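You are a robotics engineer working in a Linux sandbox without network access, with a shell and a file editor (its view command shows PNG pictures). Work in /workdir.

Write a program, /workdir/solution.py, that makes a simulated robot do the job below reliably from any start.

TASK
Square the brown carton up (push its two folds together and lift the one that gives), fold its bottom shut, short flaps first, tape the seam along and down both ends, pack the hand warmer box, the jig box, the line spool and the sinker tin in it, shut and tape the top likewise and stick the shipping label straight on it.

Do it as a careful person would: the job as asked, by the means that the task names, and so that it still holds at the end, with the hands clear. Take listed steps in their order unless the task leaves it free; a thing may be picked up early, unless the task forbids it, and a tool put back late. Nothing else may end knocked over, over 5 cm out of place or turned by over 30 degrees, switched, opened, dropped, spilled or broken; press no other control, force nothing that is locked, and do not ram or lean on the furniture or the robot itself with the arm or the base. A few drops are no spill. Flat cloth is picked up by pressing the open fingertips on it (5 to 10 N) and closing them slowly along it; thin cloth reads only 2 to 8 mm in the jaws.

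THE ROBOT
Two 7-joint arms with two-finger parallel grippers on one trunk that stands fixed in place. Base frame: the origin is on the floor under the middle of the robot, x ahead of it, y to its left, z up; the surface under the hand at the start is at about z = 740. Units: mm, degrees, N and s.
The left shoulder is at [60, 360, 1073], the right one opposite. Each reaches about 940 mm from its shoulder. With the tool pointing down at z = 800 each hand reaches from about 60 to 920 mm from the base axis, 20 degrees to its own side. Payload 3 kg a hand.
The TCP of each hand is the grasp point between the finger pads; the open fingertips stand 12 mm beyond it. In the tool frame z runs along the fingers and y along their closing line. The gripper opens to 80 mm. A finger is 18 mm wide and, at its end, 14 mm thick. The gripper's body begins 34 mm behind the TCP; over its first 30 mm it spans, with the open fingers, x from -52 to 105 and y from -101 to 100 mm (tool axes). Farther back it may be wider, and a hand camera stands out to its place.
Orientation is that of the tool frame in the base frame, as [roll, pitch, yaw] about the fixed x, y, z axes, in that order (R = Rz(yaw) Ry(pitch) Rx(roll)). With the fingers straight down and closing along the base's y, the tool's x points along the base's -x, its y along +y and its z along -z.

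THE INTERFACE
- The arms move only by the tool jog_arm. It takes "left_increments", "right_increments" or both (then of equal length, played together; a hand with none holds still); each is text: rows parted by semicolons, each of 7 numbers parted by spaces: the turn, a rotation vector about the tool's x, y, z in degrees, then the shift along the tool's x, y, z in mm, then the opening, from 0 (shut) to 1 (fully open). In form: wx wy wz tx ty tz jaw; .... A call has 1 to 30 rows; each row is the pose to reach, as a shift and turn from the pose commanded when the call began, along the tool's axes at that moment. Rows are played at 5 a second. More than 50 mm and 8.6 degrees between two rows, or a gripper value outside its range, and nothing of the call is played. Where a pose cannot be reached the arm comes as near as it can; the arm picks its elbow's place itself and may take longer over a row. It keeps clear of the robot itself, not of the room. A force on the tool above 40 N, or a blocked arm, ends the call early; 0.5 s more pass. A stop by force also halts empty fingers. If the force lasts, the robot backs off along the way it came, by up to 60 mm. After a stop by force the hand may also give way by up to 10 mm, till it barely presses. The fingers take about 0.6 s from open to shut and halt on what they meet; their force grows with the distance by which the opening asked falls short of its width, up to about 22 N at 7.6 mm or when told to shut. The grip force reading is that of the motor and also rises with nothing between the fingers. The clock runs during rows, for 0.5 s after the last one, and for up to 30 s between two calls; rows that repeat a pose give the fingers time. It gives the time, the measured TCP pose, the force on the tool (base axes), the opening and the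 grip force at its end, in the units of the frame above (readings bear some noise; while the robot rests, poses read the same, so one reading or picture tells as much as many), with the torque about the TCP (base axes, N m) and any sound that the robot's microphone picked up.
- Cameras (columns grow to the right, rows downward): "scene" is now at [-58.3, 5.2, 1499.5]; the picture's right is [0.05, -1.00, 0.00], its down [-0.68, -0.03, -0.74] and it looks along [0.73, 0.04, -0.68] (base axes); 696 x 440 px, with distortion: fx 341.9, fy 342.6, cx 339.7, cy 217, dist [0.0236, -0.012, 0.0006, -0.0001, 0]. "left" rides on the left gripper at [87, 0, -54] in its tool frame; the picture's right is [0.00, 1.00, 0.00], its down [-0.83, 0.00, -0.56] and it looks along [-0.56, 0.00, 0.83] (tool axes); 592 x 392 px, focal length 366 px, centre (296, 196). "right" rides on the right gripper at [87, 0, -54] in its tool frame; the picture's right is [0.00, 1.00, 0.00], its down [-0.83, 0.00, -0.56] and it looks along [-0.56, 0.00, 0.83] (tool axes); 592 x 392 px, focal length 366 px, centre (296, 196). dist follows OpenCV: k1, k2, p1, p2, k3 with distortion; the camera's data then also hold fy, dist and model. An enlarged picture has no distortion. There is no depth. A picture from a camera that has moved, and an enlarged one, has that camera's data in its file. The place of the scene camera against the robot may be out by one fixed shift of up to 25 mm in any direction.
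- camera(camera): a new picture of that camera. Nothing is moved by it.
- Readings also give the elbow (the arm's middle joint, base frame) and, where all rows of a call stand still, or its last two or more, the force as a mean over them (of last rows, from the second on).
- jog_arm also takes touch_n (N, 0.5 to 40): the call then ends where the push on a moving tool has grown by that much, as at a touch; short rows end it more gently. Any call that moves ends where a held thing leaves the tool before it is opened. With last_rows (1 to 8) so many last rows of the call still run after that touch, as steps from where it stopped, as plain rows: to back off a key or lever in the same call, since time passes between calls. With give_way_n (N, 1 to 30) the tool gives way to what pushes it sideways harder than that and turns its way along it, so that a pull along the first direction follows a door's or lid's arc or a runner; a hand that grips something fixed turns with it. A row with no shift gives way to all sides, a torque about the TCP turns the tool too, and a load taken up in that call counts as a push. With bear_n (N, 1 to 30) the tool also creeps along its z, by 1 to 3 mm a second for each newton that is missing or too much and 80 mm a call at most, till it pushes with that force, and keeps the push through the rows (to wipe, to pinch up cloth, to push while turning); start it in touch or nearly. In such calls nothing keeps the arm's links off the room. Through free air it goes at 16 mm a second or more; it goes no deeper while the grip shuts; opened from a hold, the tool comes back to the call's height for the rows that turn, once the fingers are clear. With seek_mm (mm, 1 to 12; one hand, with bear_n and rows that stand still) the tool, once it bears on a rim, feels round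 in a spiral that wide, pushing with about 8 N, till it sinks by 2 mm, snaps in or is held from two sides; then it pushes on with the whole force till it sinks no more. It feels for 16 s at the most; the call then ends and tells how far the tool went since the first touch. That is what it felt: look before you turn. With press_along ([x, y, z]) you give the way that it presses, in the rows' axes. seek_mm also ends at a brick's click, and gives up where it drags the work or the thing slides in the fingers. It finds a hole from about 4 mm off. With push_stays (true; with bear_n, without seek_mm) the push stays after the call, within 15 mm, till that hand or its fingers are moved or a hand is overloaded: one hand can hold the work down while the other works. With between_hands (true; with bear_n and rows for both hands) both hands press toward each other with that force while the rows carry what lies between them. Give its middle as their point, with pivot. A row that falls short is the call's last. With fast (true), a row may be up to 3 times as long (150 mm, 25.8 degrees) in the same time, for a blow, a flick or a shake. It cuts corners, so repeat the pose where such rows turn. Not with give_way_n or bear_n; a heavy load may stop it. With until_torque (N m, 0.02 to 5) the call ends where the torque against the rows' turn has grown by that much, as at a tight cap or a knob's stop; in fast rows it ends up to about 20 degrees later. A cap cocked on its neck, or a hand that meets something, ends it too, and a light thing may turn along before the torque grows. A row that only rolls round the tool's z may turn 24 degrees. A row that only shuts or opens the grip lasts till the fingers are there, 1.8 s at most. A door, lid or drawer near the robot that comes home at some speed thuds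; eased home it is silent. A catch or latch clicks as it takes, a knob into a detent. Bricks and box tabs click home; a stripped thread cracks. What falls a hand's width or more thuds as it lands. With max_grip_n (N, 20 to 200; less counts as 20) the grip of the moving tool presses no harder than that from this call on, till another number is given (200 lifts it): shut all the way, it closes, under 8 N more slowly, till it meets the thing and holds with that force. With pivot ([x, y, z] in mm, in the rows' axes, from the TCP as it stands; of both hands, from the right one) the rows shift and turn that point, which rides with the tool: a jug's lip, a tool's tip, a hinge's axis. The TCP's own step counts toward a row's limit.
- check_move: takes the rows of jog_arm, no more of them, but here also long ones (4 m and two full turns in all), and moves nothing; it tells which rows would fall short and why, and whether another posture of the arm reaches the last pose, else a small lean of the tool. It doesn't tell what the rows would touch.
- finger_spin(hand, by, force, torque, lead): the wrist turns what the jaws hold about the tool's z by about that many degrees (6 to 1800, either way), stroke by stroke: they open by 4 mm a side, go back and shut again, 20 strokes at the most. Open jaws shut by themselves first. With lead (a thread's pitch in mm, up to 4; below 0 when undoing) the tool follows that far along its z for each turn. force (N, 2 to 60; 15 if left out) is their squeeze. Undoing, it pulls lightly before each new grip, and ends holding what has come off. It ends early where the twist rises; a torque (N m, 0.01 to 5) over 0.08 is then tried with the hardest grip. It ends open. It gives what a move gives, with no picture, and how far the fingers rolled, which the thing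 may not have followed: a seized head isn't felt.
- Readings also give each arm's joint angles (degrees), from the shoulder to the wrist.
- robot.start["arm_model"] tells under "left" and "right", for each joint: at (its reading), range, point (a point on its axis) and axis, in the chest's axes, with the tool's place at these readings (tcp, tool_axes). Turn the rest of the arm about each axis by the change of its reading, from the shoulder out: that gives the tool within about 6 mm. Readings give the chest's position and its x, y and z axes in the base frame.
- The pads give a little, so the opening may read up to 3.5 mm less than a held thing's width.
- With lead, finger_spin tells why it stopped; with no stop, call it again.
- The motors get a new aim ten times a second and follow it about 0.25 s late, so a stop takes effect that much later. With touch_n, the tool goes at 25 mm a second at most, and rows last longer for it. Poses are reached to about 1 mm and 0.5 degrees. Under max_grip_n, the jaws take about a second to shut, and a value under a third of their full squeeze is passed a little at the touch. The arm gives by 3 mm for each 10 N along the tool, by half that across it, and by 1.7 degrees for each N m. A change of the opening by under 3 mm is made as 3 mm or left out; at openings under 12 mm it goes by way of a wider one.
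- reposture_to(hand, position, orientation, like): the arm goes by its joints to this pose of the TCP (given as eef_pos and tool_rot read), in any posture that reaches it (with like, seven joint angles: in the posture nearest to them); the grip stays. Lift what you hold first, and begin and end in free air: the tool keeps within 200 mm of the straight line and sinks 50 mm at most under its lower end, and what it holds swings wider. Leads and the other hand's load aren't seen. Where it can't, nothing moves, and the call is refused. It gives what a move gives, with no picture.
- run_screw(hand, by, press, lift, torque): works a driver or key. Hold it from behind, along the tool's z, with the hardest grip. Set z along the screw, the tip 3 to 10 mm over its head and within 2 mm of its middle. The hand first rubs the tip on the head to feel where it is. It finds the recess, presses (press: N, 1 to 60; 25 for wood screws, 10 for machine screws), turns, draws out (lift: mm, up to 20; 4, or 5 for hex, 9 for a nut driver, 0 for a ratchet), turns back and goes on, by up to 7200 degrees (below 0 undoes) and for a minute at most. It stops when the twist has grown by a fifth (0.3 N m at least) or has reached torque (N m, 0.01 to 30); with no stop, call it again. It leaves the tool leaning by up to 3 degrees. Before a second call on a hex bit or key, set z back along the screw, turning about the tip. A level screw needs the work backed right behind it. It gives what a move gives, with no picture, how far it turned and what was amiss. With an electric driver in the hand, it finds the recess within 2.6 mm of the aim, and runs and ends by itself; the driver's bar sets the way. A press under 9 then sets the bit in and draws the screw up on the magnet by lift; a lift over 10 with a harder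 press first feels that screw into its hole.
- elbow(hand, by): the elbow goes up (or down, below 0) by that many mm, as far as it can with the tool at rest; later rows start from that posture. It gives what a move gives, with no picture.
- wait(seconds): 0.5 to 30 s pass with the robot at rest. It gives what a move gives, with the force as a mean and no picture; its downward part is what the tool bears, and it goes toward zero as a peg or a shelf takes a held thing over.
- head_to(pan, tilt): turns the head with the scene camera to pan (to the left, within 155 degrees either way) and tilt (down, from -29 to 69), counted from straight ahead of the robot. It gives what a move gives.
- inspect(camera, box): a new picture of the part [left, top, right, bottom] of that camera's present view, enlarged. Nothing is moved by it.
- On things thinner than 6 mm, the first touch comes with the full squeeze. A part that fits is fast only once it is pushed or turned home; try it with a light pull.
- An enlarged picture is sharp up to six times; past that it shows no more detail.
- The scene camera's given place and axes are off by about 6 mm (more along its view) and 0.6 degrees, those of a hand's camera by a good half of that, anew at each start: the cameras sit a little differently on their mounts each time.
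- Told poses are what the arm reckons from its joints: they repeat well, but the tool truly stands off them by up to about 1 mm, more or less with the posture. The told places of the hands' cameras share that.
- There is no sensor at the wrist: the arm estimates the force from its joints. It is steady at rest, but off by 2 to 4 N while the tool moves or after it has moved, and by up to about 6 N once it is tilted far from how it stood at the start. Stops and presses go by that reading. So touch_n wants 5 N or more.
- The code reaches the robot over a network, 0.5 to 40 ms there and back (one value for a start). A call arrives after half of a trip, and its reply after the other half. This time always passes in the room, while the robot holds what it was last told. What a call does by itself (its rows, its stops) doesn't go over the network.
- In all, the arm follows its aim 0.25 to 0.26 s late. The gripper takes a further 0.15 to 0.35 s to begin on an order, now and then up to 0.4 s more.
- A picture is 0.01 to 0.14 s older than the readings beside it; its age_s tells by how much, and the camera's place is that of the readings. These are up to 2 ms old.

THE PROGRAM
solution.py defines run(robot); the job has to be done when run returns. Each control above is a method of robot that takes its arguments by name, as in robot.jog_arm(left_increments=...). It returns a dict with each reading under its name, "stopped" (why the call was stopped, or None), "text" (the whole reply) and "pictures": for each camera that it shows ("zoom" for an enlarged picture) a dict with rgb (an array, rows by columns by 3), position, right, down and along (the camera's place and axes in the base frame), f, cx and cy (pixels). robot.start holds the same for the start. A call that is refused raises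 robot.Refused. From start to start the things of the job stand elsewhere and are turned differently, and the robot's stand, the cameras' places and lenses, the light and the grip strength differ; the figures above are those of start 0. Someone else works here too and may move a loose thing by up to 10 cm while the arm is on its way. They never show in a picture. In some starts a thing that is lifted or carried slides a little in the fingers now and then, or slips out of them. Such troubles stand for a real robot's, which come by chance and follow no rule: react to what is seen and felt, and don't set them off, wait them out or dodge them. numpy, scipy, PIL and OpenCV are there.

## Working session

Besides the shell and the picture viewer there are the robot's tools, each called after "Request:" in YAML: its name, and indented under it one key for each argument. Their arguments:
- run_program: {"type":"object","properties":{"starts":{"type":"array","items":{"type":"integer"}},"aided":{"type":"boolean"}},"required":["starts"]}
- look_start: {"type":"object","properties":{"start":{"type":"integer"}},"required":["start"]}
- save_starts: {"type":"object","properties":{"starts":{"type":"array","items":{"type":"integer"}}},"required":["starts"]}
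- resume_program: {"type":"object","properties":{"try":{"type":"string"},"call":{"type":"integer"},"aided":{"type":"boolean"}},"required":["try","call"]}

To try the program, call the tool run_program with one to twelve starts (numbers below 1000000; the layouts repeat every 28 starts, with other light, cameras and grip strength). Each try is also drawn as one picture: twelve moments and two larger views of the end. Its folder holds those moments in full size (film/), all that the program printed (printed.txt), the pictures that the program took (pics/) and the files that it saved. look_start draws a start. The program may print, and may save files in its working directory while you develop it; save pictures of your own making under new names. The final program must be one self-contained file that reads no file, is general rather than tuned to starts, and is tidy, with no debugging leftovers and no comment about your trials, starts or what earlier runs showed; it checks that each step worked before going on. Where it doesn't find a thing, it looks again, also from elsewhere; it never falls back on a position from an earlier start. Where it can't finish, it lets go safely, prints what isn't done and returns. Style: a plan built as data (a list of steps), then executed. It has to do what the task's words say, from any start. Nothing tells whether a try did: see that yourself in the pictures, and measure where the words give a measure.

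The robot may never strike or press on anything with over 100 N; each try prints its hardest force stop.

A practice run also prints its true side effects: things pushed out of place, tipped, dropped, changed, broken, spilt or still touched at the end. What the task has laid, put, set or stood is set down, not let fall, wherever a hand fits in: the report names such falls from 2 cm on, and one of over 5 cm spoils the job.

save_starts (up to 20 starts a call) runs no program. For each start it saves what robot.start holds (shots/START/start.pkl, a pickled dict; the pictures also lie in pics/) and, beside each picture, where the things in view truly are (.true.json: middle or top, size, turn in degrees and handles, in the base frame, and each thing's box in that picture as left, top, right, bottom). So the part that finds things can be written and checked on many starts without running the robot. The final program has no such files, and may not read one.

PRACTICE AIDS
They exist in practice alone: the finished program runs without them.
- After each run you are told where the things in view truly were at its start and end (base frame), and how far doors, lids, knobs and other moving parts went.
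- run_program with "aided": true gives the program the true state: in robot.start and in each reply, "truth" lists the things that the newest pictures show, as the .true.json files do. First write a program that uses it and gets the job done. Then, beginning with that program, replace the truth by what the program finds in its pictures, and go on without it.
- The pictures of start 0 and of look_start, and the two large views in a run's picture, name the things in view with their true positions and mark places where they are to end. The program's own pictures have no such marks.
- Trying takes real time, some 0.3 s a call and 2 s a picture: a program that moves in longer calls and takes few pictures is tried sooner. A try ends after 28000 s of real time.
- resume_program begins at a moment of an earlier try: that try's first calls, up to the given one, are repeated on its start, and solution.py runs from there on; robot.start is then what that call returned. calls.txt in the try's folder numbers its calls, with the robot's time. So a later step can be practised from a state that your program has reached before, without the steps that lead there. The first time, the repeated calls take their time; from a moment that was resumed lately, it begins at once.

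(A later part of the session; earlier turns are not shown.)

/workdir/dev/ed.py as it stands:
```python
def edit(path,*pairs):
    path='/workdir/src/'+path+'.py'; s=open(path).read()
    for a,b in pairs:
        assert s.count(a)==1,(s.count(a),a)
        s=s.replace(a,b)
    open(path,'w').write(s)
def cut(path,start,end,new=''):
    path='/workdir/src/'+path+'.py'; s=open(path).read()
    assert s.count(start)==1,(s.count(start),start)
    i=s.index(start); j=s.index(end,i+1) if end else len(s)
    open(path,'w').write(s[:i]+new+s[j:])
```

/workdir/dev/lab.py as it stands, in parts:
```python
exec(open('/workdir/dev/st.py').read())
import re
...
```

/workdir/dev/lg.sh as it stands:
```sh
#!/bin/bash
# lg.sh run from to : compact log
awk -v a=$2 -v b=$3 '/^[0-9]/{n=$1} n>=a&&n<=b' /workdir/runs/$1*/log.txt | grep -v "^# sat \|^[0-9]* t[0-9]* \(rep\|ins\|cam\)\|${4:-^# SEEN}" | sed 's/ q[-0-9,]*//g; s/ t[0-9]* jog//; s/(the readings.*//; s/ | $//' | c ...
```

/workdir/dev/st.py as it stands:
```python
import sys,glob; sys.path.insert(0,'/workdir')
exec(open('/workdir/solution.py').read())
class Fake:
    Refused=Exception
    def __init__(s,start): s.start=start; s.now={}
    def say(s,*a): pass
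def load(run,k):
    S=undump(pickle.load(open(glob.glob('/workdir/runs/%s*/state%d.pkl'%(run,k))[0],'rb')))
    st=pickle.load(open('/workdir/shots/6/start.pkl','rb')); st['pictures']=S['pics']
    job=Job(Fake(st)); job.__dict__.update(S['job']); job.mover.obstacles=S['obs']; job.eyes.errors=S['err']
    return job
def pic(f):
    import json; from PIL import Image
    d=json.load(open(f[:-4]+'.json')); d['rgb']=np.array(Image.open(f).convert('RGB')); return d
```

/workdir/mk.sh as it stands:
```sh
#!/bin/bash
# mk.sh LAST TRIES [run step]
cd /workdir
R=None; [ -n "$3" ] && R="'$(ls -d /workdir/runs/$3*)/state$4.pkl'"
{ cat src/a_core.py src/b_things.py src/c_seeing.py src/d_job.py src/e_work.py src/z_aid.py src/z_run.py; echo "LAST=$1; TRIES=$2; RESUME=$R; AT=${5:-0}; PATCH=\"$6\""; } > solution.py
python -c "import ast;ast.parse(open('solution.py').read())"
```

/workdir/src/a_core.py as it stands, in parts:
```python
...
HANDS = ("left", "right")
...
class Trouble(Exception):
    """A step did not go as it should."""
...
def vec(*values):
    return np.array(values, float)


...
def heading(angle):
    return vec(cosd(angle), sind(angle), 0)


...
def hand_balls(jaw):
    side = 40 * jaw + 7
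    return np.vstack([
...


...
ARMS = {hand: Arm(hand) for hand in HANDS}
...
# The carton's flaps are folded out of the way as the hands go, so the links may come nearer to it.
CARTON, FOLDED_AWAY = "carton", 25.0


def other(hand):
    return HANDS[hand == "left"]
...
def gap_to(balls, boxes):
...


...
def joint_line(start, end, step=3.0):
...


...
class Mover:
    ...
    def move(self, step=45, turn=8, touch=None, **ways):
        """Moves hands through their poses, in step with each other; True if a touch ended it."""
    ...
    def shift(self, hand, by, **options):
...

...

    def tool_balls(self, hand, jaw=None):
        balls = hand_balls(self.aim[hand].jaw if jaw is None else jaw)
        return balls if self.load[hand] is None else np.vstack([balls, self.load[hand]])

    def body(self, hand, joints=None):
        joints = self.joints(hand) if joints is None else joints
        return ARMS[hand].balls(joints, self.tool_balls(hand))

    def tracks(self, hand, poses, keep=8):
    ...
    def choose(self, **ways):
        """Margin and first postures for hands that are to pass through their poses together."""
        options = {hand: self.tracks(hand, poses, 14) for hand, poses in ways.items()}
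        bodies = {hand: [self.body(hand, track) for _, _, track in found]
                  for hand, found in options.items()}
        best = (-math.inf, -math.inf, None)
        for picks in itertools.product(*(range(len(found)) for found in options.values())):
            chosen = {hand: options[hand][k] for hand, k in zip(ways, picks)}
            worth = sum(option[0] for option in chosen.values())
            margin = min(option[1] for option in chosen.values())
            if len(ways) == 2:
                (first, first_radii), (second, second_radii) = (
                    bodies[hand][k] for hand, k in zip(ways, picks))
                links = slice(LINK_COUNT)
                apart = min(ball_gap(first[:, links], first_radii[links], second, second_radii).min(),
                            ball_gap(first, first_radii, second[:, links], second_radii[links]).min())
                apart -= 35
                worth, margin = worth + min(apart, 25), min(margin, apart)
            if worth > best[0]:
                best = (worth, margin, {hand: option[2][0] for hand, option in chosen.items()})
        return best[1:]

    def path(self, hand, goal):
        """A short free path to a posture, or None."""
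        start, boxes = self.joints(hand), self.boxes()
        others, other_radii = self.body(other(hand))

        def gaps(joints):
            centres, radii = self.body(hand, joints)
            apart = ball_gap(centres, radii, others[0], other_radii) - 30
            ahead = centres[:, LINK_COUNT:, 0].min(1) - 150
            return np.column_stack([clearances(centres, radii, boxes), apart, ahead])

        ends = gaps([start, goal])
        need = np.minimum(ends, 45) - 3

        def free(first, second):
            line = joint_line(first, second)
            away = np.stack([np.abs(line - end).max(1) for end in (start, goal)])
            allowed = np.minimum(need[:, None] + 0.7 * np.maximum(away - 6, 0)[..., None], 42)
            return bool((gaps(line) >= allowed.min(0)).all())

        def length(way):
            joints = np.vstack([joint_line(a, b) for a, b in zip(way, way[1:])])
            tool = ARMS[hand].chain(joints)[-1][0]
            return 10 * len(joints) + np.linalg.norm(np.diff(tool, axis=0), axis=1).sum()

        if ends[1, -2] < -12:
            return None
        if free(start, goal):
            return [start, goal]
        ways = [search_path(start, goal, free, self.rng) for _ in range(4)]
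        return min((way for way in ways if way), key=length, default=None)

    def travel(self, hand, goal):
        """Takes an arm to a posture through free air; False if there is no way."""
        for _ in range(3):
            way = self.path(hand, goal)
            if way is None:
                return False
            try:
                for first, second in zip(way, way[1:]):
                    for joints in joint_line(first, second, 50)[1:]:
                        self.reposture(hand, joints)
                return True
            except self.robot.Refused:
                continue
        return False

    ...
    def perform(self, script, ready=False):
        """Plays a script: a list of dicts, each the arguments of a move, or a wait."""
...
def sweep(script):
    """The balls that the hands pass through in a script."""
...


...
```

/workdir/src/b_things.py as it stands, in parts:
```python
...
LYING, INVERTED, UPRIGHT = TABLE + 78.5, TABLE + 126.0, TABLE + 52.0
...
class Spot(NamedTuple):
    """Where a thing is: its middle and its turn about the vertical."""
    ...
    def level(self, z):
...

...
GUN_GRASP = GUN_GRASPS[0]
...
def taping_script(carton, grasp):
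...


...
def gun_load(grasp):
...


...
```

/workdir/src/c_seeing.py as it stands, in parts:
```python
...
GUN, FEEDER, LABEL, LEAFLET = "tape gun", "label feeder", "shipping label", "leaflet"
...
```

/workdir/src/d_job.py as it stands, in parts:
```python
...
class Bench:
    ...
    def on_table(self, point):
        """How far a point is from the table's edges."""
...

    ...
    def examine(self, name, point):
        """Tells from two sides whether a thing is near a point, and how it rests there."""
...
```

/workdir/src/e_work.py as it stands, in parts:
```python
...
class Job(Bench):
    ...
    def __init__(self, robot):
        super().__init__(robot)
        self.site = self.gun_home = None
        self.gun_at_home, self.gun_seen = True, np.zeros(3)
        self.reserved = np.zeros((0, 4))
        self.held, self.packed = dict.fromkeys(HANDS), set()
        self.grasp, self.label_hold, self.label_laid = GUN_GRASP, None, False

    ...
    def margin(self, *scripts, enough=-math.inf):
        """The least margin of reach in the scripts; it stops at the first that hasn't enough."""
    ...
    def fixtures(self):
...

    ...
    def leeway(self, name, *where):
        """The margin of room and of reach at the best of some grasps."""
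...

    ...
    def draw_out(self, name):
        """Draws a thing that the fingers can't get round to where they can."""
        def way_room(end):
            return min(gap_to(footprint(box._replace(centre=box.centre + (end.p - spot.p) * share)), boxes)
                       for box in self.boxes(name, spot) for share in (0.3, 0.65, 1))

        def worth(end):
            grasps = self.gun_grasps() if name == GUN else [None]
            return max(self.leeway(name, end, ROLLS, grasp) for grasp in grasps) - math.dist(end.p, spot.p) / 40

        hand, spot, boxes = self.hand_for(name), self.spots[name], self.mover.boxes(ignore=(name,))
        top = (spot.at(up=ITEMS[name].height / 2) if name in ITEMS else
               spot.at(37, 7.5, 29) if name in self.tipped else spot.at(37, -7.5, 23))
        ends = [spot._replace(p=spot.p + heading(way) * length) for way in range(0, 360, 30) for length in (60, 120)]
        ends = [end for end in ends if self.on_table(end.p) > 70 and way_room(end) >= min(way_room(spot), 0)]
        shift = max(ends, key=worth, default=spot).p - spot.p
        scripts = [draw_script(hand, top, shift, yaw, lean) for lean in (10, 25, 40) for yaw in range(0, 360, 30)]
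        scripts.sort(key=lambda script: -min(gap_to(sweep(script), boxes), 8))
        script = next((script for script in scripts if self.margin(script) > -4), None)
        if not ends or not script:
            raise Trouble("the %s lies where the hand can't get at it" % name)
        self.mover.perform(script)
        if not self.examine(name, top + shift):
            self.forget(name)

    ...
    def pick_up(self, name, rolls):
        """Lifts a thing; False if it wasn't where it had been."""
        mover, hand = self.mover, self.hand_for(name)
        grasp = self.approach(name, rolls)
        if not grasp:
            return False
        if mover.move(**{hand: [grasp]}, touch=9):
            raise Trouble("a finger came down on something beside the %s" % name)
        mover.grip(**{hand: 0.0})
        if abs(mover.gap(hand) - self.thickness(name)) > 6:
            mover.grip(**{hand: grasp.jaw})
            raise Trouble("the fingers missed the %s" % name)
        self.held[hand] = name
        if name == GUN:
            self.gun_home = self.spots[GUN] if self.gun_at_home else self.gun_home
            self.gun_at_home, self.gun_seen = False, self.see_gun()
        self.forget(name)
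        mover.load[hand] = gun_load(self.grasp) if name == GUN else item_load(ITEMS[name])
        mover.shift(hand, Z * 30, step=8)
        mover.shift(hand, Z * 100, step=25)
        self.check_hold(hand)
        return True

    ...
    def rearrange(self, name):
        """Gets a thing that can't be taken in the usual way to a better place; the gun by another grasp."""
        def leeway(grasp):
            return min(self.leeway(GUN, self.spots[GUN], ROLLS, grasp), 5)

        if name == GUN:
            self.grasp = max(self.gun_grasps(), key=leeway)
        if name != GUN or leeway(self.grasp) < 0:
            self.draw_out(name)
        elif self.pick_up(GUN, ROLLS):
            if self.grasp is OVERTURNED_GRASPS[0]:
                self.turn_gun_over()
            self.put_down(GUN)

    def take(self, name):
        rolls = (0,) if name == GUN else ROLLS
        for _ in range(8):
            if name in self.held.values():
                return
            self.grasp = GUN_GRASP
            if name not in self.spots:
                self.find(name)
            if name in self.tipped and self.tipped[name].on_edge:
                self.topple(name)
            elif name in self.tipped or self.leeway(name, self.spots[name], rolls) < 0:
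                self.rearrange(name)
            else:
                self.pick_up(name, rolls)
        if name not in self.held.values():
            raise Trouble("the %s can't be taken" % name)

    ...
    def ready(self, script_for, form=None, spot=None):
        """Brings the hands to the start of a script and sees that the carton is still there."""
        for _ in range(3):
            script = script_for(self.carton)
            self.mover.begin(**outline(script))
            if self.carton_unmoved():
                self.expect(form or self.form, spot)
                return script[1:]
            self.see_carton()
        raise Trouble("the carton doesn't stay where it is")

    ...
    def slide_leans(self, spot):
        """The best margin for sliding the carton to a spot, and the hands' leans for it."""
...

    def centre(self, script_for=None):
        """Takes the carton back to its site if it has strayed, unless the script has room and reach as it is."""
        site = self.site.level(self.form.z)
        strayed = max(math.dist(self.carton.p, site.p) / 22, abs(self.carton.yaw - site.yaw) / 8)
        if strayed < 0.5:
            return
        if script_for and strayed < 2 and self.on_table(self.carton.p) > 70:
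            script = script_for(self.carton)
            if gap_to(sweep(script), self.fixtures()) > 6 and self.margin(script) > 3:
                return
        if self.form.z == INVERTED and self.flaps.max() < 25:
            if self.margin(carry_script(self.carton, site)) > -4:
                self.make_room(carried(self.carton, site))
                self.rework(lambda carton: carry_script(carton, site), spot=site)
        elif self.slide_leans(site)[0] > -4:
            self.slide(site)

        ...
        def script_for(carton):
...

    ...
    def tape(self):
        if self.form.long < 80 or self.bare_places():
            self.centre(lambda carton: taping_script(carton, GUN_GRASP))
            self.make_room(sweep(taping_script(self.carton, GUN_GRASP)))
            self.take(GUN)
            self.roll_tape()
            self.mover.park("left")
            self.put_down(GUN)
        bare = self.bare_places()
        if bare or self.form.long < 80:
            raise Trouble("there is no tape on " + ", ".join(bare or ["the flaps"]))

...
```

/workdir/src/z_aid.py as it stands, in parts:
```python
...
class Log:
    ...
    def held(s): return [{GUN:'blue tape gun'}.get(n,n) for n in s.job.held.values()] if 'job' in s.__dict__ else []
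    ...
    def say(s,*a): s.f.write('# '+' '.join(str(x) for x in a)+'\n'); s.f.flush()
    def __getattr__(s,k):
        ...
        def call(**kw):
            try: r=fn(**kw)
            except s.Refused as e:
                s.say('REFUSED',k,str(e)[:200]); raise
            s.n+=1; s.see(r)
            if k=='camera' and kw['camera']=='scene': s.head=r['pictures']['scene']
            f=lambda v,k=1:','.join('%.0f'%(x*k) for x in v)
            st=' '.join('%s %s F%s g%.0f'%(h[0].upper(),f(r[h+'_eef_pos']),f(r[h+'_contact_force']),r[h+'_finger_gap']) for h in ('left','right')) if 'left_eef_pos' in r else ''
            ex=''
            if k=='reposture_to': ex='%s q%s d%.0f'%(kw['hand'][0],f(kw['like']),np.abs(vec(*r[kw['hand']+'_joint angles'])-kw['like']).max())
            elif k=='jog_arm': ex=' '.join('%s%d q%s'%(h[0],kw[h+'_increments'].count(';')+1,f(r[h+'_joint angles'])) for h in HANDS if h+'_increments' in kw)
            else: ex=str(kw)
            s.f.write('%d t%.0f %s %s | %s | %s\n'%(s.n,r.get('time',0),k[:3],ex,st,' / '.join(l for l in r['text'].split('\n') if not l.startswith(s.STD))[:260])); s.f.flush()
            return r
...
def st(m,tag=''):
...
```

```bash
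cd /workdir; sed -n 280,376p src/b_things.py; sed -n 416,446p src/b_things.py
cat > /tmp/t1.py <<'E'
exec(open('/workdir/dev/st.py').read())
job=load('074_start9',17)
c=job.carton; print(c, job.site, job.flaps, job.form, job.spots[FEEDER], job.on_table(c.p))
site=job.site.level(UPRIGHT)
def rep(spot):
    s=taping_script(spot,GUN_GRASP)
    return 'tap %.0f gap %.0f slide %s'%(job.margin(s),gap_to(sweep(s),job.fixtures()),job.slide_leans(spot))
t=time.time()
print(rep(c)); print(rep(site)); print(time.time()-t)
for sh in (-60,-30,0,30):
  for yaw in (113,118,123):
    sp=Spot(c.p+heading(yaw)*sh,yaw); print(sh,yaw,sp.p.round(),rep(sp))
E
OMP_NUM_THREADS=1 python /tmp/t1.py
```

```text
    lowest = min((R @ vec(x, y, 0))[2] for x in (-9, 9) for y in (-14, 14))
    return Pose(carton.at(along, across, 53 + up - lowest) - R[:, 2] * 12, R, jaw)


def seam_hold(carton, up):
    """Open jaws across the seam, a finger on each long flap."""
    R = frame(-Z * cosd(16) - carton.along * sind(16), x=carton.along)
    return top_press(carton, 62, 0, R, 0.6, up)


def side_hold(carton, up):
    """Shut fingers on the far long flap, beside the roller's track."""
    down = (-Z * cosd(30) - carton.along * sind(30)) * cosd(34) - carton.across * sind(34)
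    return top_press(carton, 65, 57, frame(down, x=carton.across), 0.0, up)


def gun_pose(carton, grasp, along, up, lean, push=(0.0, 0.0)):
    """The hand's pose for a place of the roller's axis over the seam, pressed on by push."""
    R = frame(np.cross(Z, carton.along), x=carton.along * sind(lean) - Z * cosd(lean))
    lever = R @ (ROLLER - grasp.p)
    force = carton.along * push[0] + Z * push[1]
    give = force * 0.22 + np.cross(np.cross(lever, force), lever) * 2.97e-5
    return Pose(carton.at(along, 0, 53 + up) - lever + give, R @ grasp.R, 0.0)


END, TAIL = HALF_LENGTH + ROLLER_RADIUS, -47.0
FIRST_LEAN, SEAM_LEAN, LAST_LEAN = -5.0, 25.0, -68.0


def tape_start_script(carton, grasp):
    def gun(*place):
        return gun_pose(carton, grasp, *place)
    return [dict(left=[seam_hold(carton, 90)], right=[gun(-END - 45, TAIL + 20, FIRST_LEAN)]),
            dict(left=[seam_hold(carton, 10)], step=15), dict(left=[seam_hold(carton, -9)], step=4),
            dict(right=[gun(-END - 18, TAIL, FIRST_LEAN)], step=20),
            dict(right=[gun(-END, TAIL, FIRST_LEAN, (6, 0))], step=4)]


def tape_press_script(carton, grasp, push):
    """Presses the tape's end on harder."""
    return [dict(right=[gun_pose(carton, grasp, -END, TAIL + up, FIRST_LEAN, (push, 0)) for up in (0, 0, 2, 2, 0)])]


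def tape_run_script(carton, grasp):
    """Rolls up one end, along the seam and down the other end.

    The gun leans against the face that it rolls on, so that the wrist's give keeps the push even;
    it stays upright till it has climbed the first corner, where a leaning gun would dig in.
    After a line with feel, the roller shows where the face with that normal truly is."""
    def gun(*place):
        return gun_pose(carton, grasp, *place)

    def corner(side, leans, pushes, lead):
        """Round the long flaps' ends, and round the end wall's rim, which lies a little lower."""
        poses = []
        for angle in (0, 10, 20, 30, 45, 59, 61, 75, 90)[::side]:
            out = vec(side * sind(angle), cosd(angle))
            edge = vec(side * 100, 0) if angle < 60 else vec(side * HALF_LENGTH, -6)
            lean, push = (np.interp(angle, (0, 45, 90), values) for values in (leans, pushes))
            poses.append(gun(*(edge + ROLLER_RADIUS * out), lean, vec(lead * cosd(angle), 0) - push * out))
        return poses

    def seam(start, end):
        return [gun(s, ROLLER_RADIUS, np.interp(s, [-80, -48], [FIRST_LEAN, SEAM_LEAN]),
                    (np.interp(s, [-96, -48], [4.5, 0]), np.interp(s, [-80, -48], [-11, -9])))
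                for s in np.linspace(start, end, round((end - start) / (4 if start < -50 else 8)) + 1)[1:]]
    return [dict(right=[gun(-END, z, FIRST_LEAN, (np.interp(z, [-16, -8], [11, 6]), 0))
                        for z in np.linspace(TAIL, -10, 8)]),
            dict(right=corner(-1, [FIRST_LEAN] * 3, (10, 8, 6), 4.5) + seam(-100, -92), climb=True),
            dict(right=seam(-92, -80), climb=True, feel=Z),
            dict(right=seam(-80, -48), feel=Z), dict(right=seam(-48, -36)),
            dict(left=[seam_hold(carton, 25)], step=10), dict(left=[side_hold(carton, 25)]),
            dict(left=[side_hold(carton, 8)], step=8), dict(left=[side_hold(carton, -10)], step=3),
            dict(right=seam(-36, 20), feel=Z), dict(right=seam(20, 92), feel=Z),
            dict(right=corner(1, (SEAM_LEAN, 3, -50), (9, 13, 18), 0) + [gun(END, -12, LAST_LEAN, (-19, 0))],
                 turn=4, feel=carton.along),
            dict(right=[gun(END, -14, LAST_LEAN, (-10, 0))], feel=carton.along),
            dict(right=[gun(END, z, LAST_LEAN, (-9, 0)) for z in np.linspace(-16, TAIL + 3, 7)])]


def cut_script(carton, grasp, further=0.0):
    """Tips the gun till its blade cuts the tape."""
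    return [dict(right=[gun_pose(carton, grasp, END - further / 2, TAIL, lean + further, (-4, 0))
                        for lean in (-52, -44, -38)], turn=2)]


def tape_end_script(carton, grasp):
    return [dict(right=[gun_pose(carton, grasp, END + 35, TAIL, -45)], step=5),
            dict(left=[side_hold(carton, 30).moved(carton.across * 10),
                       side_hold(carton, 110).moved(carton.across * 25)])]


def taping_script(carton, grasp):
    return [line for part in (tape_start_script, tape_run_script, cut_script, tape_end_script)
            for line in part(carton, grasp)]


def slide_script(start, end, leans, squeeze=3.0):
    """Takes the standing carton by its ends, turns it and slides it; a heavy one follows only lengthwise."""
    def both(carton, half, up=0.0):
        poses = []
        for side, lean in zip((1, -1), leans):
            R = frame(-carton.along * side * sind(lean) - Z * cosd(lean), x=-Z)
            poses.append(Pose(carton.at(half * side, 0, 20 + up) - R @ vec(-9, 0, 12), R, 0.75))
        return poses
    held = HALF_LENGTH - squeeze
    return [together([both(start, 135, 90)]), together([both(start, 128)]), together([both(start, 112)], step=8),
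            together([both(start, held)], step=3),
            together([both(start._replace(yaw=end.yaw), held), both(end, held)], step=8, turn=3),
            together([both(end, 120)], step=6), together([both(end, 130, 20), both(end, 135, 100)])]


def topple_script(hand, middle, thickness, way, side):
    """Takes a thing that stands on its edge by its top, leans it over that way and lets go."""
    def leaning(angle, up):
        turn = rot(np.cross(Z, way), angle)
        return Pose(foot + turn @ (start.p - foot) + Z * up, turn @ start.R, 0.0)
    aside, foot = np.cross(Z, way) * side, vec(*middle[:2], TABLE) + way * thickness / 2
    start = Pose(middle + Z * (middle[2] - TABLE - 8), frame(-Z * cosd(15) - aside * sind(15), x=aside), 1.0)
    end = leaning(42, 3)
    balls = placed(hand_balls(1.0), end.p, end.R)
    end = end.raised(max(0, TABLE + 8 - (balls[:, 2] - balls[:, 3]).min()))
    return [{hand: [start.raised(90)]}, {hand: [start], "touch": 12}, {hand: [start.opened(0.0)] * 4},
            {hand: [leaning(0, 10), leaning(21, 14), end.raised(8), end], "step": 6, "turn": 4},
            {hand: [end.opened(1.0)] * 4}, {hand: [end.opened(1.0).backed(50)], "step": 8},
            {hand: [end.opened(1.0).backed(60).raised(90)]}]


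Spot(p=array([616.07855986, -36.2217139 , 792.        ]), yaw=np.float64(109.1839323673568)) Spot(p=array([590., -60.,   0.]), yaw=np.float64(118.0)) [52.7319421  87.72722423 53.67375157 87.73746165] Form(z=792.0, corner=np.float64(89.97679551015106), long=52, short=87) Spot(p=array([836.44398046,  20.79820513, 777.5       ]), yaw=np.float64(-22.704949467332362)) 160.2144294883013
tap 14 gap 25 slide (np.float64(33.053247721121146), (25, 45))
tap 12 gap 51 slide (np.float64(28.76304836331047), (25, 45))
1.8821277618408203
-60 113 [640. -91. 792.] tap 12 gap 23 slide (np.float64(31.688686318220636), (25, 45))
-60 118 [644. -89. 792.] tap 11 gap 23 slide (np.float64(26.670726997373666), (25, 45))
-60 123 [649. -87. 792.] tap 12 gap 24 slide (np.float64(24.212712267137526), (25, 25))
-30 113 [628. -64. 792.] tap 14 gap 23 slide (np.float64(31.688686318220636), (25, 45))
-30 118 [630. -63. 792.] tap 11 gap 27 slide (np.float64(26.670726997373666), (25, 45))
-30 123 [632. -61. 792.] tap 12 gap 33 slide (np.float64(24.212712267137526), (25, 45))
0 113 [616. -36. 792.] tap 15 gap 30 slide (np.float64(31.527907325301605), (25, 45))
0 118 [616. -36. 792.] tap 13 gap 39 slide (np.float64(24.855012115439397), (25, 45))
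0 123 [616. -36. 792.] tap 12 gap 51 slide (np.float64(27.973490391735492), (25, 45))
30 113 [604.  -9. 792.] tap 14 gap 47 slide (np.float64(31.504922948881884), (25, 45))
30 118 [602. -10. 792.] tap 14 gap 61 slide (np.float64(28.76304836331047), (25, 45))
30 123 [600. -11. 792.] tap 12 gap 75 slide (np.float64(23.70905332400137), (25, 45))
```

```bash
cd /workdir; dev/lg.sh 074_start9 480 535 | cut -c1-150 | head -60
cat >> /tmp/t1.py <<'E'
job.mover.load['right']=gun_load(GUN_GRASP)
print('with load',rep(c)); print(rep(site))
E
sed -i 's/^for sh in (-60,-30,0,30)/for sh in ()/' /tmp/t1.py;  OMP_NUM_THREADS=1 python /tmp/t1.py
```

```text
# fit 138517 0.88 0.004
#   C 616 -38 106 89 -48 88 -52 88 err [-0.4  1.6] -0.3 in=616,-39,748/-74
# STEP 16 fold the long top flaps
# MOVED jig box 624.0 -98.0 760.0 38.0
# MOVED sinker tin 664.0 -28.0 759.0 -139.0
485 l28 r28 | L 677,-11,853 F2,0,6 g80 R 554,-63,852 F-2,-3,3 g80
486 t856 wai {'seconds': 25} | L 676,-11,852 F2,0,5 g80 R 555,-63,852 F-2,-3,3 g80
487 l8 r8 | L 722,0,970 F-2,0,2 g80 R 511,-76,970 F0,-0,-2 g80
# fit 103833 0.88 0.004
#   C 616 -36 109 90 53 88 54 88 err [-1.4  1.8] 0.2 in=617,-39,748/-71
# STEP 17 tape the top
494 r4 | L 466,382,1198 F-1,-0,0 g80 R 466,-463,1198 F1,0,-1 g48
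500 r5 | L 466,382,1198 F-0,0,2 g80 R 635,-598,818 F-1,-0,1 g48
502 r1 | L 466,382,1198 F-0,0,1 g80 R 635,-598,777 F1,0,3 g48
# MOVED blue tape gun 667.0 -558.0 769.0 32.0
503 r4 | L 466,382,1198 F-0,0,2 g80 R 635,-598,777 F1,0,2 g22
505 r4 | L 467,382,1198 F-0,0,1 g80 R 635,-598,806 F-1,-0,-5 g22
506 r4 | L 466,382,1198 F-2,0,2 g80 R 635,-598,906 F0,0,-3 g22
# TROUBLE the poses are out of reach
# fit 86585 0.73 0.002
#   C 619 -39 110 91 55 80 55 89 err [ 1.1 -1.1] 0.7 in=617,-39,748/-71
519 r5 | L 466,382,1198 F-2,0,1 g80 R 635,-598,807 F-1,-1,-3 g22
520 r1 | L 466,382,1198 F-2,1,0 g80 R 635,-599,777 F-1,-0,-2 g22 | stopped in row 1 (right hand): the force on the tool changed by as much as was aske
521 r4 | L 466,382,1198 F-2,0,0 g80 R 635,-598,777 F-1,0,2 g48
522 r3 | L 467,382,1198 F-1,0,1 g80 R 635,-598,817 F0,-1,0 g48
523 r3 | L 466,382,1198 F-3,1,2 g80 R 635,-597,947 F-1,0,0 g48
527 r5 | L 466,383,1198 F-1,-0,2 g80 R 637,-599,818 F-1,-0,1 g48
529 r1 | L 466,382,1198 F-1,-1,1 g80 R 637,-599,778 F-2,0,3 g48
530 r4 | L 466,382,1198 F-1,-1,0 g80 R 637,-599,777 F-1,0,2 g22
532 r4 | L 466,382,1198 F-1,-1,0 g80 R 636,-598,807 F-2,-1,-5 g22
533 r4 | L 466,382,1198 F-0,-0,0 g80 R 636,-599,907 F-1,0,-3 g22
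# TROUBLE the poses are out of reach
Spot(p=array([616.07855986, -36.2217139 , 792.        ]), yaw=np.float64(109.1839323673568)) Spot(p=array([590., -60.,   0.]), yaw=np.float64(118.0)) [52.7319421  87.72722423 53.67375157 87.73746165] Form(z=792.0, corner=np.float64(89.97679551015106), long=52, short=87) Spot(p=array([836.44398046,  20.79820513, 777.5       ]), yaw=np.float64(-22.704949467332362)) 160.2144294883013
tap 14 gap 25 slide (np.float64(33.053247721121146), (25, 45))
tap 12 gap 51 slide (np.float64(28.76304836331047), (25, 45))
2.648378372192383
with load tap -19 gap 25 slide (np.float64(33.053247721121146), (25, 45))
tap 4 gap 51 slide (np.float64(28.76304836331047), (25, 45))
```

```bash
cd /workdir; cat > /tmp/t2.py <<'E'
exec(open('/workdir/dev/st.py').read())
job=load('074_start9',17); m=job.mover
m.obstacles={}
def both(spot):
    s=taping_script(spot,GUN_GRASP); o=[]
    for L in (None,gun_load(GUN_GRASP)-(0,0,0,25)):
        m.load['right']=L; o.append(job.margin(s))
    return '%3.0f/%3.0f'%tuple(o)
for z in (UPRIGHT,INVERTED):
  for x,y in ((560,-60),(590,-100),(590,-60),(590,-20),(620,-30),(650,-60),(690,-60)):
    print(z,x,y,*[both(Spot(vec(x,y,z),yaw)) for yaw in (102,108,114,120,126,132)])
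E
OMP_NUM_THREADS=1 python /tmp/t2.py
```

```text
792.0 560 -60  10/  4  13/ 13  15/ 15  11/ 11  10/ 10  10/ 10
792.0 590 -100  10/ -3  15/ 12  12/ 12  10/ 10  11/ 11   7/  7
792.0 590 -60  10/ -4  14/ 10  14/ 14  11/ 11  11/ 11   9/  9
792.0 590 -20  10/ -1  12/  9  15/ 15  12/ 12  11/ 11  11/ 11
792.0 620 -30   3/-14  13/  0  15/ 15  12/ 12  12/ 12   9/  9
792.0 650 -60 -18/-26   8/ -7  13/  9  12/ 12  11/ 11   7/  7
792.0 690 -60 -160/-160 -77/-77  11/ -4  14/ 14   8/  8  -3/ -3
866.0 560 -60  11/ -4  15/ 13  18/ 18  17/ 17  12/ 12   5/  5
866.0 590 -100   8/-10  18/  8  16/ 16  14/ 14   7/  7  -0/ -0
866.0 590 -60   6/-11  16/  4  18/ 18  17/ 17  14/ 14   7/  7
866.0 590 -20   3/-14  13/  1  19/ 19  17/ 17  14/ 14  11/ 11
866.0 620 -30  -6/-23   9/ -7  18/ 10  18/ 18  14/ 14   6/  6
866.0 650 -60 -94/-94   8/-10  17/  6  16/ 16   9/  9 -70/-70
866.0 690 -60 -327/-327 -115/-115   6/ -2  11/ 11   0/  0   6/  6
```

```bash
cd /workdir; cat runs/074_start10/printed.txt | cut -c1-400; grep -n "TROUBLE" -B7 runs/074_start10/log.txt | grep -v "cam \|ins " | cut -c1-260 | head -40; sed -n 40,50p src/b_things.py; sed -n 457,480p src/b_things.py
```

```text
0@0; 1@32 [590. -60.] 118;   TROUBLE #75 square the carton up a finger came down on something beside the line spool
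  TROUBLE #90 square the carton up a finger came down on something beside the line spool
  TROUBLE #103 square the carton up a finger came down on something beside the line spool
  TROUBLE #116 square the carton up a finger came down on something beside the line spool
2@32; 3@180; 4@201; 5@221; slip [-0.4 -0.3 -1.7] 0.1 -0.5 -0.7 -0.6 0.0 -6.8 -0.0 off -2/48 -2/48 6@234 snap; 7@302; 8@329; 9@351; 10@368; 11@382;   TROUBLE #427 pack the jig box stopped in row 4 (left hand): the held thing left the tool; the commanded pose is now the measured one
rests 5358/0.63/0.00 4305/0.72/0.08 2413/0.56/0.14 12@416; 13@481; 14@509; 15@540; 16@557; slip [-1.6  0.3  0.5] 0.0 0.3 -0.7 -0.3 0.0 -5.9 -0.1 off 0/47 -0/48 17@570 snap, rip, snap; label [ 7.4  1.1 -0.7  9.1] 0.66 0.01 stuck (array([0.1, 1.3]), np.float64(0.5)) 18@639; 19@710; 
101-# SEEN line spool [ 0.7 -1.3  0. ] -0.1
102-73 t98 jog l4 q-3,44,24,101,-52,38,4 | L 702,162,804 F-1,0,0 g76 R 673,-561,1076 F1,2,1 g80 | 
104-# SEEN line spool [ 0.3 -0.3  0. ] -0.0
105-# SEEN line spool [ 0.7 -1.3  0. ] -0.1
106-75 t100 jog l1 q-1,48,21,100,-54,35,7 | L 703,162,768 F-1,0,3 g76 R 674,-561,1076 F1,2,1 g80 | stopped in row 1 (left hand): the force on the tool changed by as much as was asked; the commanded pose now lies on the row's line, as far along as the tool got
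107:# TROUBLE a finger came down on something beside the line spool
--
132-# SEEN line spool [ 0.3 -1.2  0. ] 0.4
133-88 t116 jog l4 q9,41,6,102,23,32,3 | L 704,168,804 F-1,-1,1 g76 R 466,-463,1198 F-0,1,1 g80 | 
135-# SEEN line spool [ 0.1 -0.8  0. ] 0.4
136-# SEEN line spool [ 0.3 -1.2  0. ] 0.4
137-90 t118 jog l1 q9,46,6,101,23,30,2 | L 704,169,767 F-1,-1,2 g76 R 466,-463,1198 F0,2,1 g80 | stopped in row 1 (left hand): the force on the tool changed by as much as was asked; the commanded pose now lies on the row's line, as far along as the tool got
138:# TROUBLE a finger came down on something beside the line spool
--
161-# SEEN line spool [ 0. -1.  0.] 0.2
162-101 t131 jog l4 q9,41,7,103,22,32,4 | L 703,168,803 F-1,0,2 g76 R 466,-463,1198 F1,2,2 g80 | 
164-# SEEN line spool [-0.  -0.9  0. ] -0.0
165-# SEEN line spool [ 0. -1.  0.] 0.2
166-103 t134 jog l1 q9,46,7,101,22,30,3 | L 703,168,767 F-1,-1,3 g78 R 466,-463,1198 F1,2,2 g80 | stopped in row 1 (left hand): the force on the tool changed by as much as was asked; the commanded pose now lies on the row's line, as far along as the tool got
167:# TROUBLE a finger came down on something beside the line spool
--
190-# SEEN line spool [ 0.1 -1.1  0. ] -0.2
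191-114 t146 jog l4 q8,41,7,103,22,32,3 | L 704,169,804 F-0,-0,1 g78 R 466,-463,1198 F1,1,2 g80 | 
193-# SEEN line spool [ 0.2 -1.1  0. ] -0.3
194-# SEEN line spool [ 0.1 -1.1  0. ] -0.2
195-116 t149 jog l1 q8,46,7,101,22,29,2 | L 703,169,768 F-2,-0,2 g78 R 466,-463,1198 F1,1,2 g80 | stopped in row 1 (left hand): the force on the tool changed by as much as was asked; the commanded pose now lies on the row's line, as far along as the tool got
196:# TROUBLE a finger came down on something beside the line spool
--
575-423 t693 jog l4 q11,47,-7,89,8,45,81 | L 756,296,806 F-1,-0,1 g74 R 467,-463,1198 F0,2,2 g0 | 
577-# SEEN jig box [ 0.8 -0.   0. ] 0.2
578-# SEEN jig box [ 0.7 -0.5  0. ] 0.2
579-425 t695 jog l1 q11,51,-7,88,8,42,80 | L 756,296,766 F-0,-0,1 g74 R 467,-463,1198 F0,2,2 g0 | 
580-426 t696 jog l4 q11,51,-7,88,8,42,81 | L 756,296,766 F-1,-0,2 g50 R 467,-463,1198 F0,2,2 g0 | 
581-427 t698 jog l4 q12,48,-7,89,8,44,81 | L 757,295,796 F-2,-0,-1 g0 R 467,-463,1198 F0,2,2 g0 | stopped in row 4 (left hand): the held thing left the tool; the commanded pose is now the measured one
582:# TROUBLE stopped in row 4 (left hand): the held thing left the tool; the commanded pose is now the measured one
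    colour: str
    row: int


# The items are packed in two rows, each of a box and a round thing.
ITEMS = {"hand warmer box": Item(80, 52, 34, False, "orange", 0),
         "jig box": Item(85, 50, 26, False, "green", 1),
         "line spool": Item(54, 54, 24, True, "yellow", 0),
         "sinker tin": Item(49, 49, 28, True, "red", 1)}
GRIP_DEPTH = 12.0

def item_grasp(item, spot, turn, roll):
    """The hand over an item, closing across it, with the fingertips a little below its top."""
    R = rot(Z, spot.yaw + turn) @ rot(X, roll) @ DOWN
    return Pose(spot.at(up=item.height / 2 - GRIP_DEPTH) - R[:, 2] * 12, R, min(1.0, (item.width + 24) / 80))


def item_load(item):
    reach, z = (item.length - item.width) / 2, item.height / 2 - GRIP_DEPTH + 12
    return rod((-reach, 0, z), (reach, 0, z), item.width / 2 + 6)


def packing_pose(carton, item):
    """The hand, turned along the carton's diagonal and leaning, as it lets go of an item."""
    along, left, yaw, pitch, roll, fall = (7, 39, -62, 21, 17, 22) if item.round else (49, -15, 115, 24, -19, 25)
    place = carton._replace(yaw=carton.yaw + 180 * item.row)
    R = rot(Z, place.yaw + yaw) @ rot(X, roll) @ rot(Y, pitch) @ DOWN
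    middle = place.at(along, -left, item.height / 2 + fall - 45)
    return Pose(middle - R[:, 2] * (item.height / 2 - GRIP_DEPTH + 12), R, 0.0)


def packing_script(carton, item):
    pose = packing_pose(carton, item)
    return [dict(left=[pose.raised(150)]), dict(left=[pose.raised(40)], step=20), dict(left=[pose], step=3, touch=7)]
```

```bash
cd /workdir; cat dev/pc.py | head -30; ls runs/074_start10/pics | grep png | sed -n 20,45p | tr '\n' ' '; grep -n "SEEN\|MOVED" runs/074_start10/log.txt | sed -n 1,16p; sed -n 196,225p runs/074_start10/log.txt | grep -v "cam \|ins \|SEEN" | cut -c1-200
```

```text
import sys,glob,re
from PIL import Image,ImageEnhance
# pc.py run:call ... : the picture taken at that logged call (matched by order), centre crop
out=[]
for a in sys.argv[1:]:
    run,call,*z=a.split(':'); d=glob.glob('/workdir/runs/%s*'%run)[0]
    calls=[int(l.split()[0]) for l in open(d+'/log.txt') if re.match(r'\d+ t\d+ (ins|cam)',l)]
    fs=[f for f in sorted(glob.glob(d+'/pics/*.png'),key=lambda f:int(f.split('/')[-1].split('_')[0]))]
    k=min(range(len(calls)),key=lambda k:abs(calls[k]-int(call)))
    f=fs[k-len(calls)]; print(calls[k],f.split('/')[-1],end='; ')
    i=Image.open(f).convert('RGB'); w,h=i.size; s=int(h*(float(z[0]) if z else .42))
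    out.append(ImageEnhance.Brightness(i.crop((w//2-s,h//2-s,w//2+s,h//2+s)).resize((400,400),Image.LANCZOS)).enhance(1.3))
W=Image.new('RGB',(400*min(3,len(out)),400*((len(out)+2)//3)))
for n,i in enumerate(out): W.paste(i,(400*(n%3),400*(n//3)))
W.save('/workdir/pics/m.png')
088_left.png 090_left.png 099_zoom.png 100_zoom.png 101_zoom.png 102_zoom.png 106_left.png 108_left.png 114_zoom.png 115_zoom.png 116_zoom.png 117_zoom.png 121_left.png 123_left.png 129_zoom.png 130_zoom.png 131_zoom.png 132_zoom.png 136_left.png 138_left.png 144_zoom.png 145_zoom.png 146_zoom.png 147_zoom.png 151_left.png 153_left.png 11:# SEEN shipping label [ 27.3 -21.8   0. ] -0.5
12:# SEEN hand warmer box [ 21.6 -23.2   0. ] -0.4
13:# SEEN jig box [ 26.7 -20.4   0. ] -0.4
14:# SEEN line spool [ 26.1 -21.3   0. ] 0.2
15:# SEEN sinker tin [ 19.9 -21.4   0. ] -0.3
41:# SEEN tape gun [0.3 0.7 0. ] -0.3
42:# SEEN shipping label [-0.3 -1.6  0. ] -0.5
43:# SEEN hand warmer box [ 1.1 -1.1  0. ] 0.2
44:# SEEN jig box [ 1.6 -3.1  0. ] -0.1
45:# SEEN line spool [ 0.1 -2.2  0. ] -0.2
46:# SEEN sinker tin [ 0.7 -1.6  0. ] -0.4
54:# SEEN sinker tin [ 1.  -1.1  0. ] -0.5
57:# SEEN sinker tin [ 0.3 -0.9  0. ] 0.2
58:# SEEN sinker tin [ 1.  -1.1  0. ] -0.5
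67:# SEEN sinker tin [ 1. -1.  0.] 0.0
68:# MOVED sinker tin 519.0 201.0 754.0 29.0
# TROUBLE a finger came down on something beside the line spool
117 t152 jog l9 q8,28,6,104,19,44,7 | L 703,177,926 F0,0,1 g78 R 466,-463,1198 F1,2,2 g80 | 
118 t154 rep l q16,-4,-11,118,11,58,-32 d5 | L 614,289,1118 F-0,-1,2 g78 R 466,-463,1198 F0,1,1 g80 | 
119 t155 rep l q24,-36,-28,133,3,73,-71 d1 | L 466,383,1198 F0,-2,1 g78 R 466,-463,1198 F1,1,1 g80 | 
# fit 178086 0.97 0.002
#   C 651 -127 90 1 -1 1 1 1 err [ 1.  -1.7] 0.3 in=605,-125,818/-90
124 t159 rep l q8,-0,2,118,-22,59,-37 d2 | L 622,319,1088 F-1,0,2 g78 R 466,-463,1198 F-0,2,1 g80 | 
125 t161 rep l q-9,35,31,104,-47,45,-2 d2 | L 701,163,894 F-1,-1,2 g78 R 466,-463,1198 F0,2,0 g80 | 
127 t162 jog l4 q-2,43,23,102,-52,38,3 | L 702,164,804 F-2,0,1 g78 R 466,-463,1198 F-0,2,0 g80 | 
129 t165 jog l1 q-1,48,21,100,-54,35,5 | L 702,164,768 F-3,2,6 g78 R 466,-463,1198 F-0,1,0 g80 | 
130 t166 jog l4 q-1,48,20,100,-54,34,5 | L 702,163,767 F-1,1,6 g54 R 466,-463,1198 F-0,2,-0 g80 | 
```

```bash
cd /workdir; python - <<'E'
from PIL import Image
d='/workdir/runs/074_start10/pics/'
a=Image.open(d+'123_left.png'); b=Image.open(d+'121_left.png')
W=Image.new('RGB',(a.width*2,a.height)); W.paste(b,(0,0)); W.paste(a,(a.width,0)); W.save('pics/m.png')
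E
cat > /tmp/t3.py <<'E'
exec(open('/workdir/dev/st.py').read())
job=load('074_start10',2)
for k,v in job.spots.items(): print(k,v.p.round(),round(v.yaw))
E
python /tmp/t3.py; sed -n 61,80p src/b_things.py
```

```text
tape gun [ 687. -525.  769.] 11
label feeder [821. 117. 778.] 8
shipping label [792. 114. 815.] 8
hand warmer box [587.  54. 757.] 10
jig box [758. 293. 753.] 80
line spool [704. 164. 752.] 9
sinker tin [533. 141. 754.] 3
def gun_boxes(gun):
    parts = [(-87, -18, 0, 134, 24, 46), (120, -35, 0, 68, 56, 58)]
    parts += [(37, 7.5, turn, 102, 44, 58) for turn in (0, 45, 90, 135)]
    return [standing_box(gun.at(x, -y), gun.yaw + turn, *size) for x, y, turn, *size in parts]


def feeder_boxes(feeder):
    return [standing_box(feeder.p, feeder.yaw, 118, 120, 75)]


def label_boxes(label):
    return [standing_box(label.p, label.yaw, LABEL_LENGTH, LABEL_WIDTH, 76)]


def item_boxes(item, spot):
    if item.round:
        return [standing_box(spot.p, yaw, item.length * 0.92, item.width * 0.4, item.height)
                for yaw in (0, 45, 90, 135)]
    return [standing_box(spot.p, spot.yaw, item.length, item.width, item.height)]
```

View /workdir/pics/m.png

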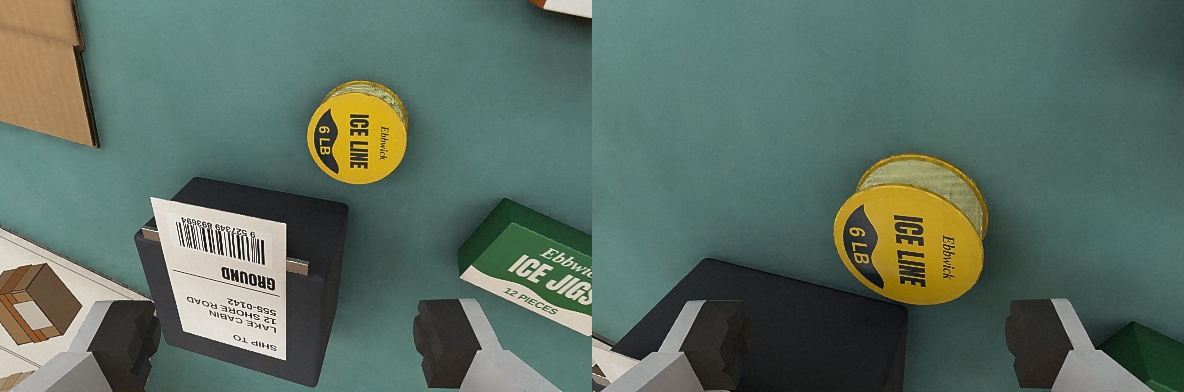

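```bash
cd /workdir; grep -n "REFUSED" -B3 -A3 runs/074_start11/log.txt | grep -v "cam \|ins " | cut -c1-250 | head -50; grep -c REFUSED runs/0[67]*/log.txt | grep -v ":0"
```

```text
280-220 t392 rep r q-29,29,14,111,-11,17,67 d2 | L 591,4,1022 F1,1,1 g48 R 733,-546,918 F-2,-1,-5 g22 | 
281-221 t393 rep r q-44,31,32,111,-48,5,56 d4 | L 590,4,1023 F0,1,0 g48 R 769,-476,977 F-2,1,-5 g22 | 
282-222 t395 rep r q-58,33,50,110,-86,-7,44 d4 | L 591,4,1023 F1,0,0 g48 R 755,-386,1054 F-3,0,-3 g22 | 
283:# REFUSED reposture_to it found no way there; nothing moved
284:# REFUSED reposture_to it found no way there; nothing moved
285:# REFUSED reposture_to it found no way there; nothing moved
286-223 t397 rep l q-2,-8,15,124,4,57,-51 d0 | L 580,231,1108 F1,1,0 g48 R 754,-387,1055 F-3,0,-4 g22 | 
287-224 t399 rep l q5,-31,-13,132,13,74,-80 d0 | L 466,382,1198 F1,0,-1 g48 R 754,-386,1054 F-4,1,-4 g22 | 
288:# REFUSED reposture_to it found no way there; nothing moved
289:# REFUSED reposture_to it found no way there; nothing moved
290:# REFUSED reposture_to it found no way there; nothing moved
291-# TROUBLE there is no free way for the right hand
292-225 t401 rep r q-35,11,23,117,-52,20,-1 d2 | L 466,382,1198 F1,-1,0 g48 R 725,-489,1072 F-2,2,-8 g22 | 
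293-226 t402 rep r q-13,-9,-1,122,-22,48,-43 d0 | L 467,382,1198 F2,0,0 g48 R 602,-534,1156 F-3,1,-5 g22 | 
runs/067_start3/log.txt:1
runs/067_start7/log.txt:1
runs/074_start11/log.txt:6
```

```bash
cd /workdir; python - <<'E'
exec(open('dev/ed.py').read())
edit('a_core',
('''    def path(self, hand, goal):
        """A short free path to a posture, or None."""''','''    def path(self, hand, goal, refused):
        """A short free path to a posture that keeps away from the refused ones, or None."""'''),
('''            line = joint_line(first, second)
            away =''','''            line = joint_line(first, second)
            if any(np.abs(line - posture).max(1).min() < min(20, np.abs(ends - posture).max(1).min() - 1)
                   for posture in refused):
                return False
            away ='''),
('''        ends = gaps([start, goal])
        need = np.minimum(ends, 45) - 3
''','''        ends = np.array([start, goal])
        room = gaps(ends)
        need = np.minimum(room, 45) - 3
'''),
('for end in (start, goal)])','for end in ends])'),
('if ends[1, -2] < -12:','if room[1, -2] < -12:'),
('''        for _ in range(3):
            way = self.path(hand, goal)
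''','''        refused = []
        for step in (50, 50, 25, 70, 35):
            way = self.path(hand, goal, refused)
'''),
('joint_line(first, second, 50)[1:]','joint_line(first, second, step)[1:]'),
('''            except self.robot.Refused:
                continue
        return False''','''            except self.robot.Refused:
                refused.append(joints)
        return False'''),
('''        bodies = {hand: [self.body(hand, track) for _, _, track in found]
                  for hand, found in options.items()}
''','''        bodies = {hand: [self.body(hand, track, LOAD_ALLOWANCE) for _, _, track in found]
                  for hand, found in options.items()}
'''),
('''    def tool_balls(self, hand, jaw=None):
        balls = hand_balls(self.aim[hand].jaw if jaw is None else jaw)
        return balls if self.load[hand] is None else np.vstack([balls, self.load[hand]])

    def body(self, hand, joints=None):
        joints = self.joints(hand) if joints is None else joints
        return ARMS[hand].balls(joints, self.tool_balls(hand))
''','''    def tool_balls(self, hand, allowance=0.0):
        balls, load = hand_balls(self.aim[hand].jaw), self.load[hand]
        return balls if load is None else np.vstack([balls, load - (0, 0, 0, allowance)])

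    def body(self, hand, joints=None, allowance=0.0):
        joints = self.joints(hand) if joints is None else joints
        return ARMS[hand].balls(joints, self.tool_balls(hand, allowance))
'''),
('apart -= 35','apart -= ARMS_APART'),
('''CARTON, FOLDED_AWAY = "carton", 25.0
''','''CARTON, FOLDED_AWAY = "carton", 25.0
# The robot keeps its arms this far apart; what a hand holds may come nearer by the allowance.
ARMS_APART, LOAD_ALLOWANCE = 35.0, 22.0
'''))
edit('e_work',
('''    def centre(self, script_for=None):
''','''    def centre(self, script_for=None, load=None):
'''),
('''            script = script_for(self.carton)
            if gap_to(sweep(script), self.fixtures()) > 6 and self.margin(script) > 3:
                return
''','''            script, self.mover.load["right"] = script_for(self.carton), load
            margin, self.mover.load["right"] = self.margin(script), None
            if gap_to(sweep(script), self.fixtures()) > 6 and margin > 3:
                return
'''),
('self.centre(lambda carton: taping_script(carton, GUN_GRASP))','self.centre(lambda carton: taping_script(carton, GUN_GRASP), gun_load(GUN_GRASP))'),
('''        if mover.move(**{hand: [grasp]}, touch=9):
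            raise Trouble("a finger came down on something beside the %s" % name)
''','''        if mover.move(**{hand: [grasp]}, touch=9):
            if mover.aim[hand].p[2] > grasp.p[2] + (2 if name == GUN else 5):
                self.cramped.add(name)
                raise Trouble("the hand came down on something beside the %s" % name)
            mover.shift(hand, Z)
'''),
('''        self.held[hand] = name
        if name == GUN:
            self.gun_home''','''        self.held[hand] = name
        self.cramped.discard(name)
        if name == GUN:
            self.gun_home'''),
('self.held, self.packed = dict.fromkeys(HANDS), set()','self.held, self.packed, self.cramped = dict.fromkeys(HANDS), set(), set()'),
('''self.leeway(name, self.spots[name], rolls) < 0:
                self.rearrange(name)''','''self.leeway(name, self.spots[name], rolls) < 6 * (name in self.cramped):
                self.rearrange(name)'''),
)
edit('z_aid',("s.say('REFUSED',k,str(e)[:200])","s.say('REFUSED',k,str(e)[:200],np.round(kw.get('like',0)))"))
E
grep -n "tool_balls(" src/*.py; ./mk.sh 99 5
```

```text
src/a_core.py:440:    def tool_balls(self, hand, allowance=0.0):
src/a_core.py:446:        return ARMS[hand].balls(joints, self.tool_balls(hand, allowance))
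src/d_job.py:93:            room = gap_to(placed(self.mover.tool_balls(hand), pose.p, pose.R), self.mover.boxes())
```

```bash
cd /workdir; python - <<'E'
exec(open('dev/ed.py').read())
edit('e_work',
('''        self.mover.perform(script)
        if not self.examine(name, top + shift):''','''        self.mover.perform(script)
        self.cramped.discard(name)
        if not self.examine(name, top + shift):'''),
('if name != GUN or leeway(self.grasp) < 0:','if name != GUN or leeway(self.grasp) < 5 * (name in self.cramped):'))
E
./mk.sh 17 3 074_start9 17 561 "job.forget(GUN); job.gun_at_home=False"; sed -n 558,563p runs/074_start9/calls.txt | cut -c1-150
```

```text
558 947.7 s camera
559 949.1 s jog_arm
560 950.8 s jog_arm
561 952.7 s jog_arm
562 954.4 s reposture_to
563 956.1 s reposture_to
```

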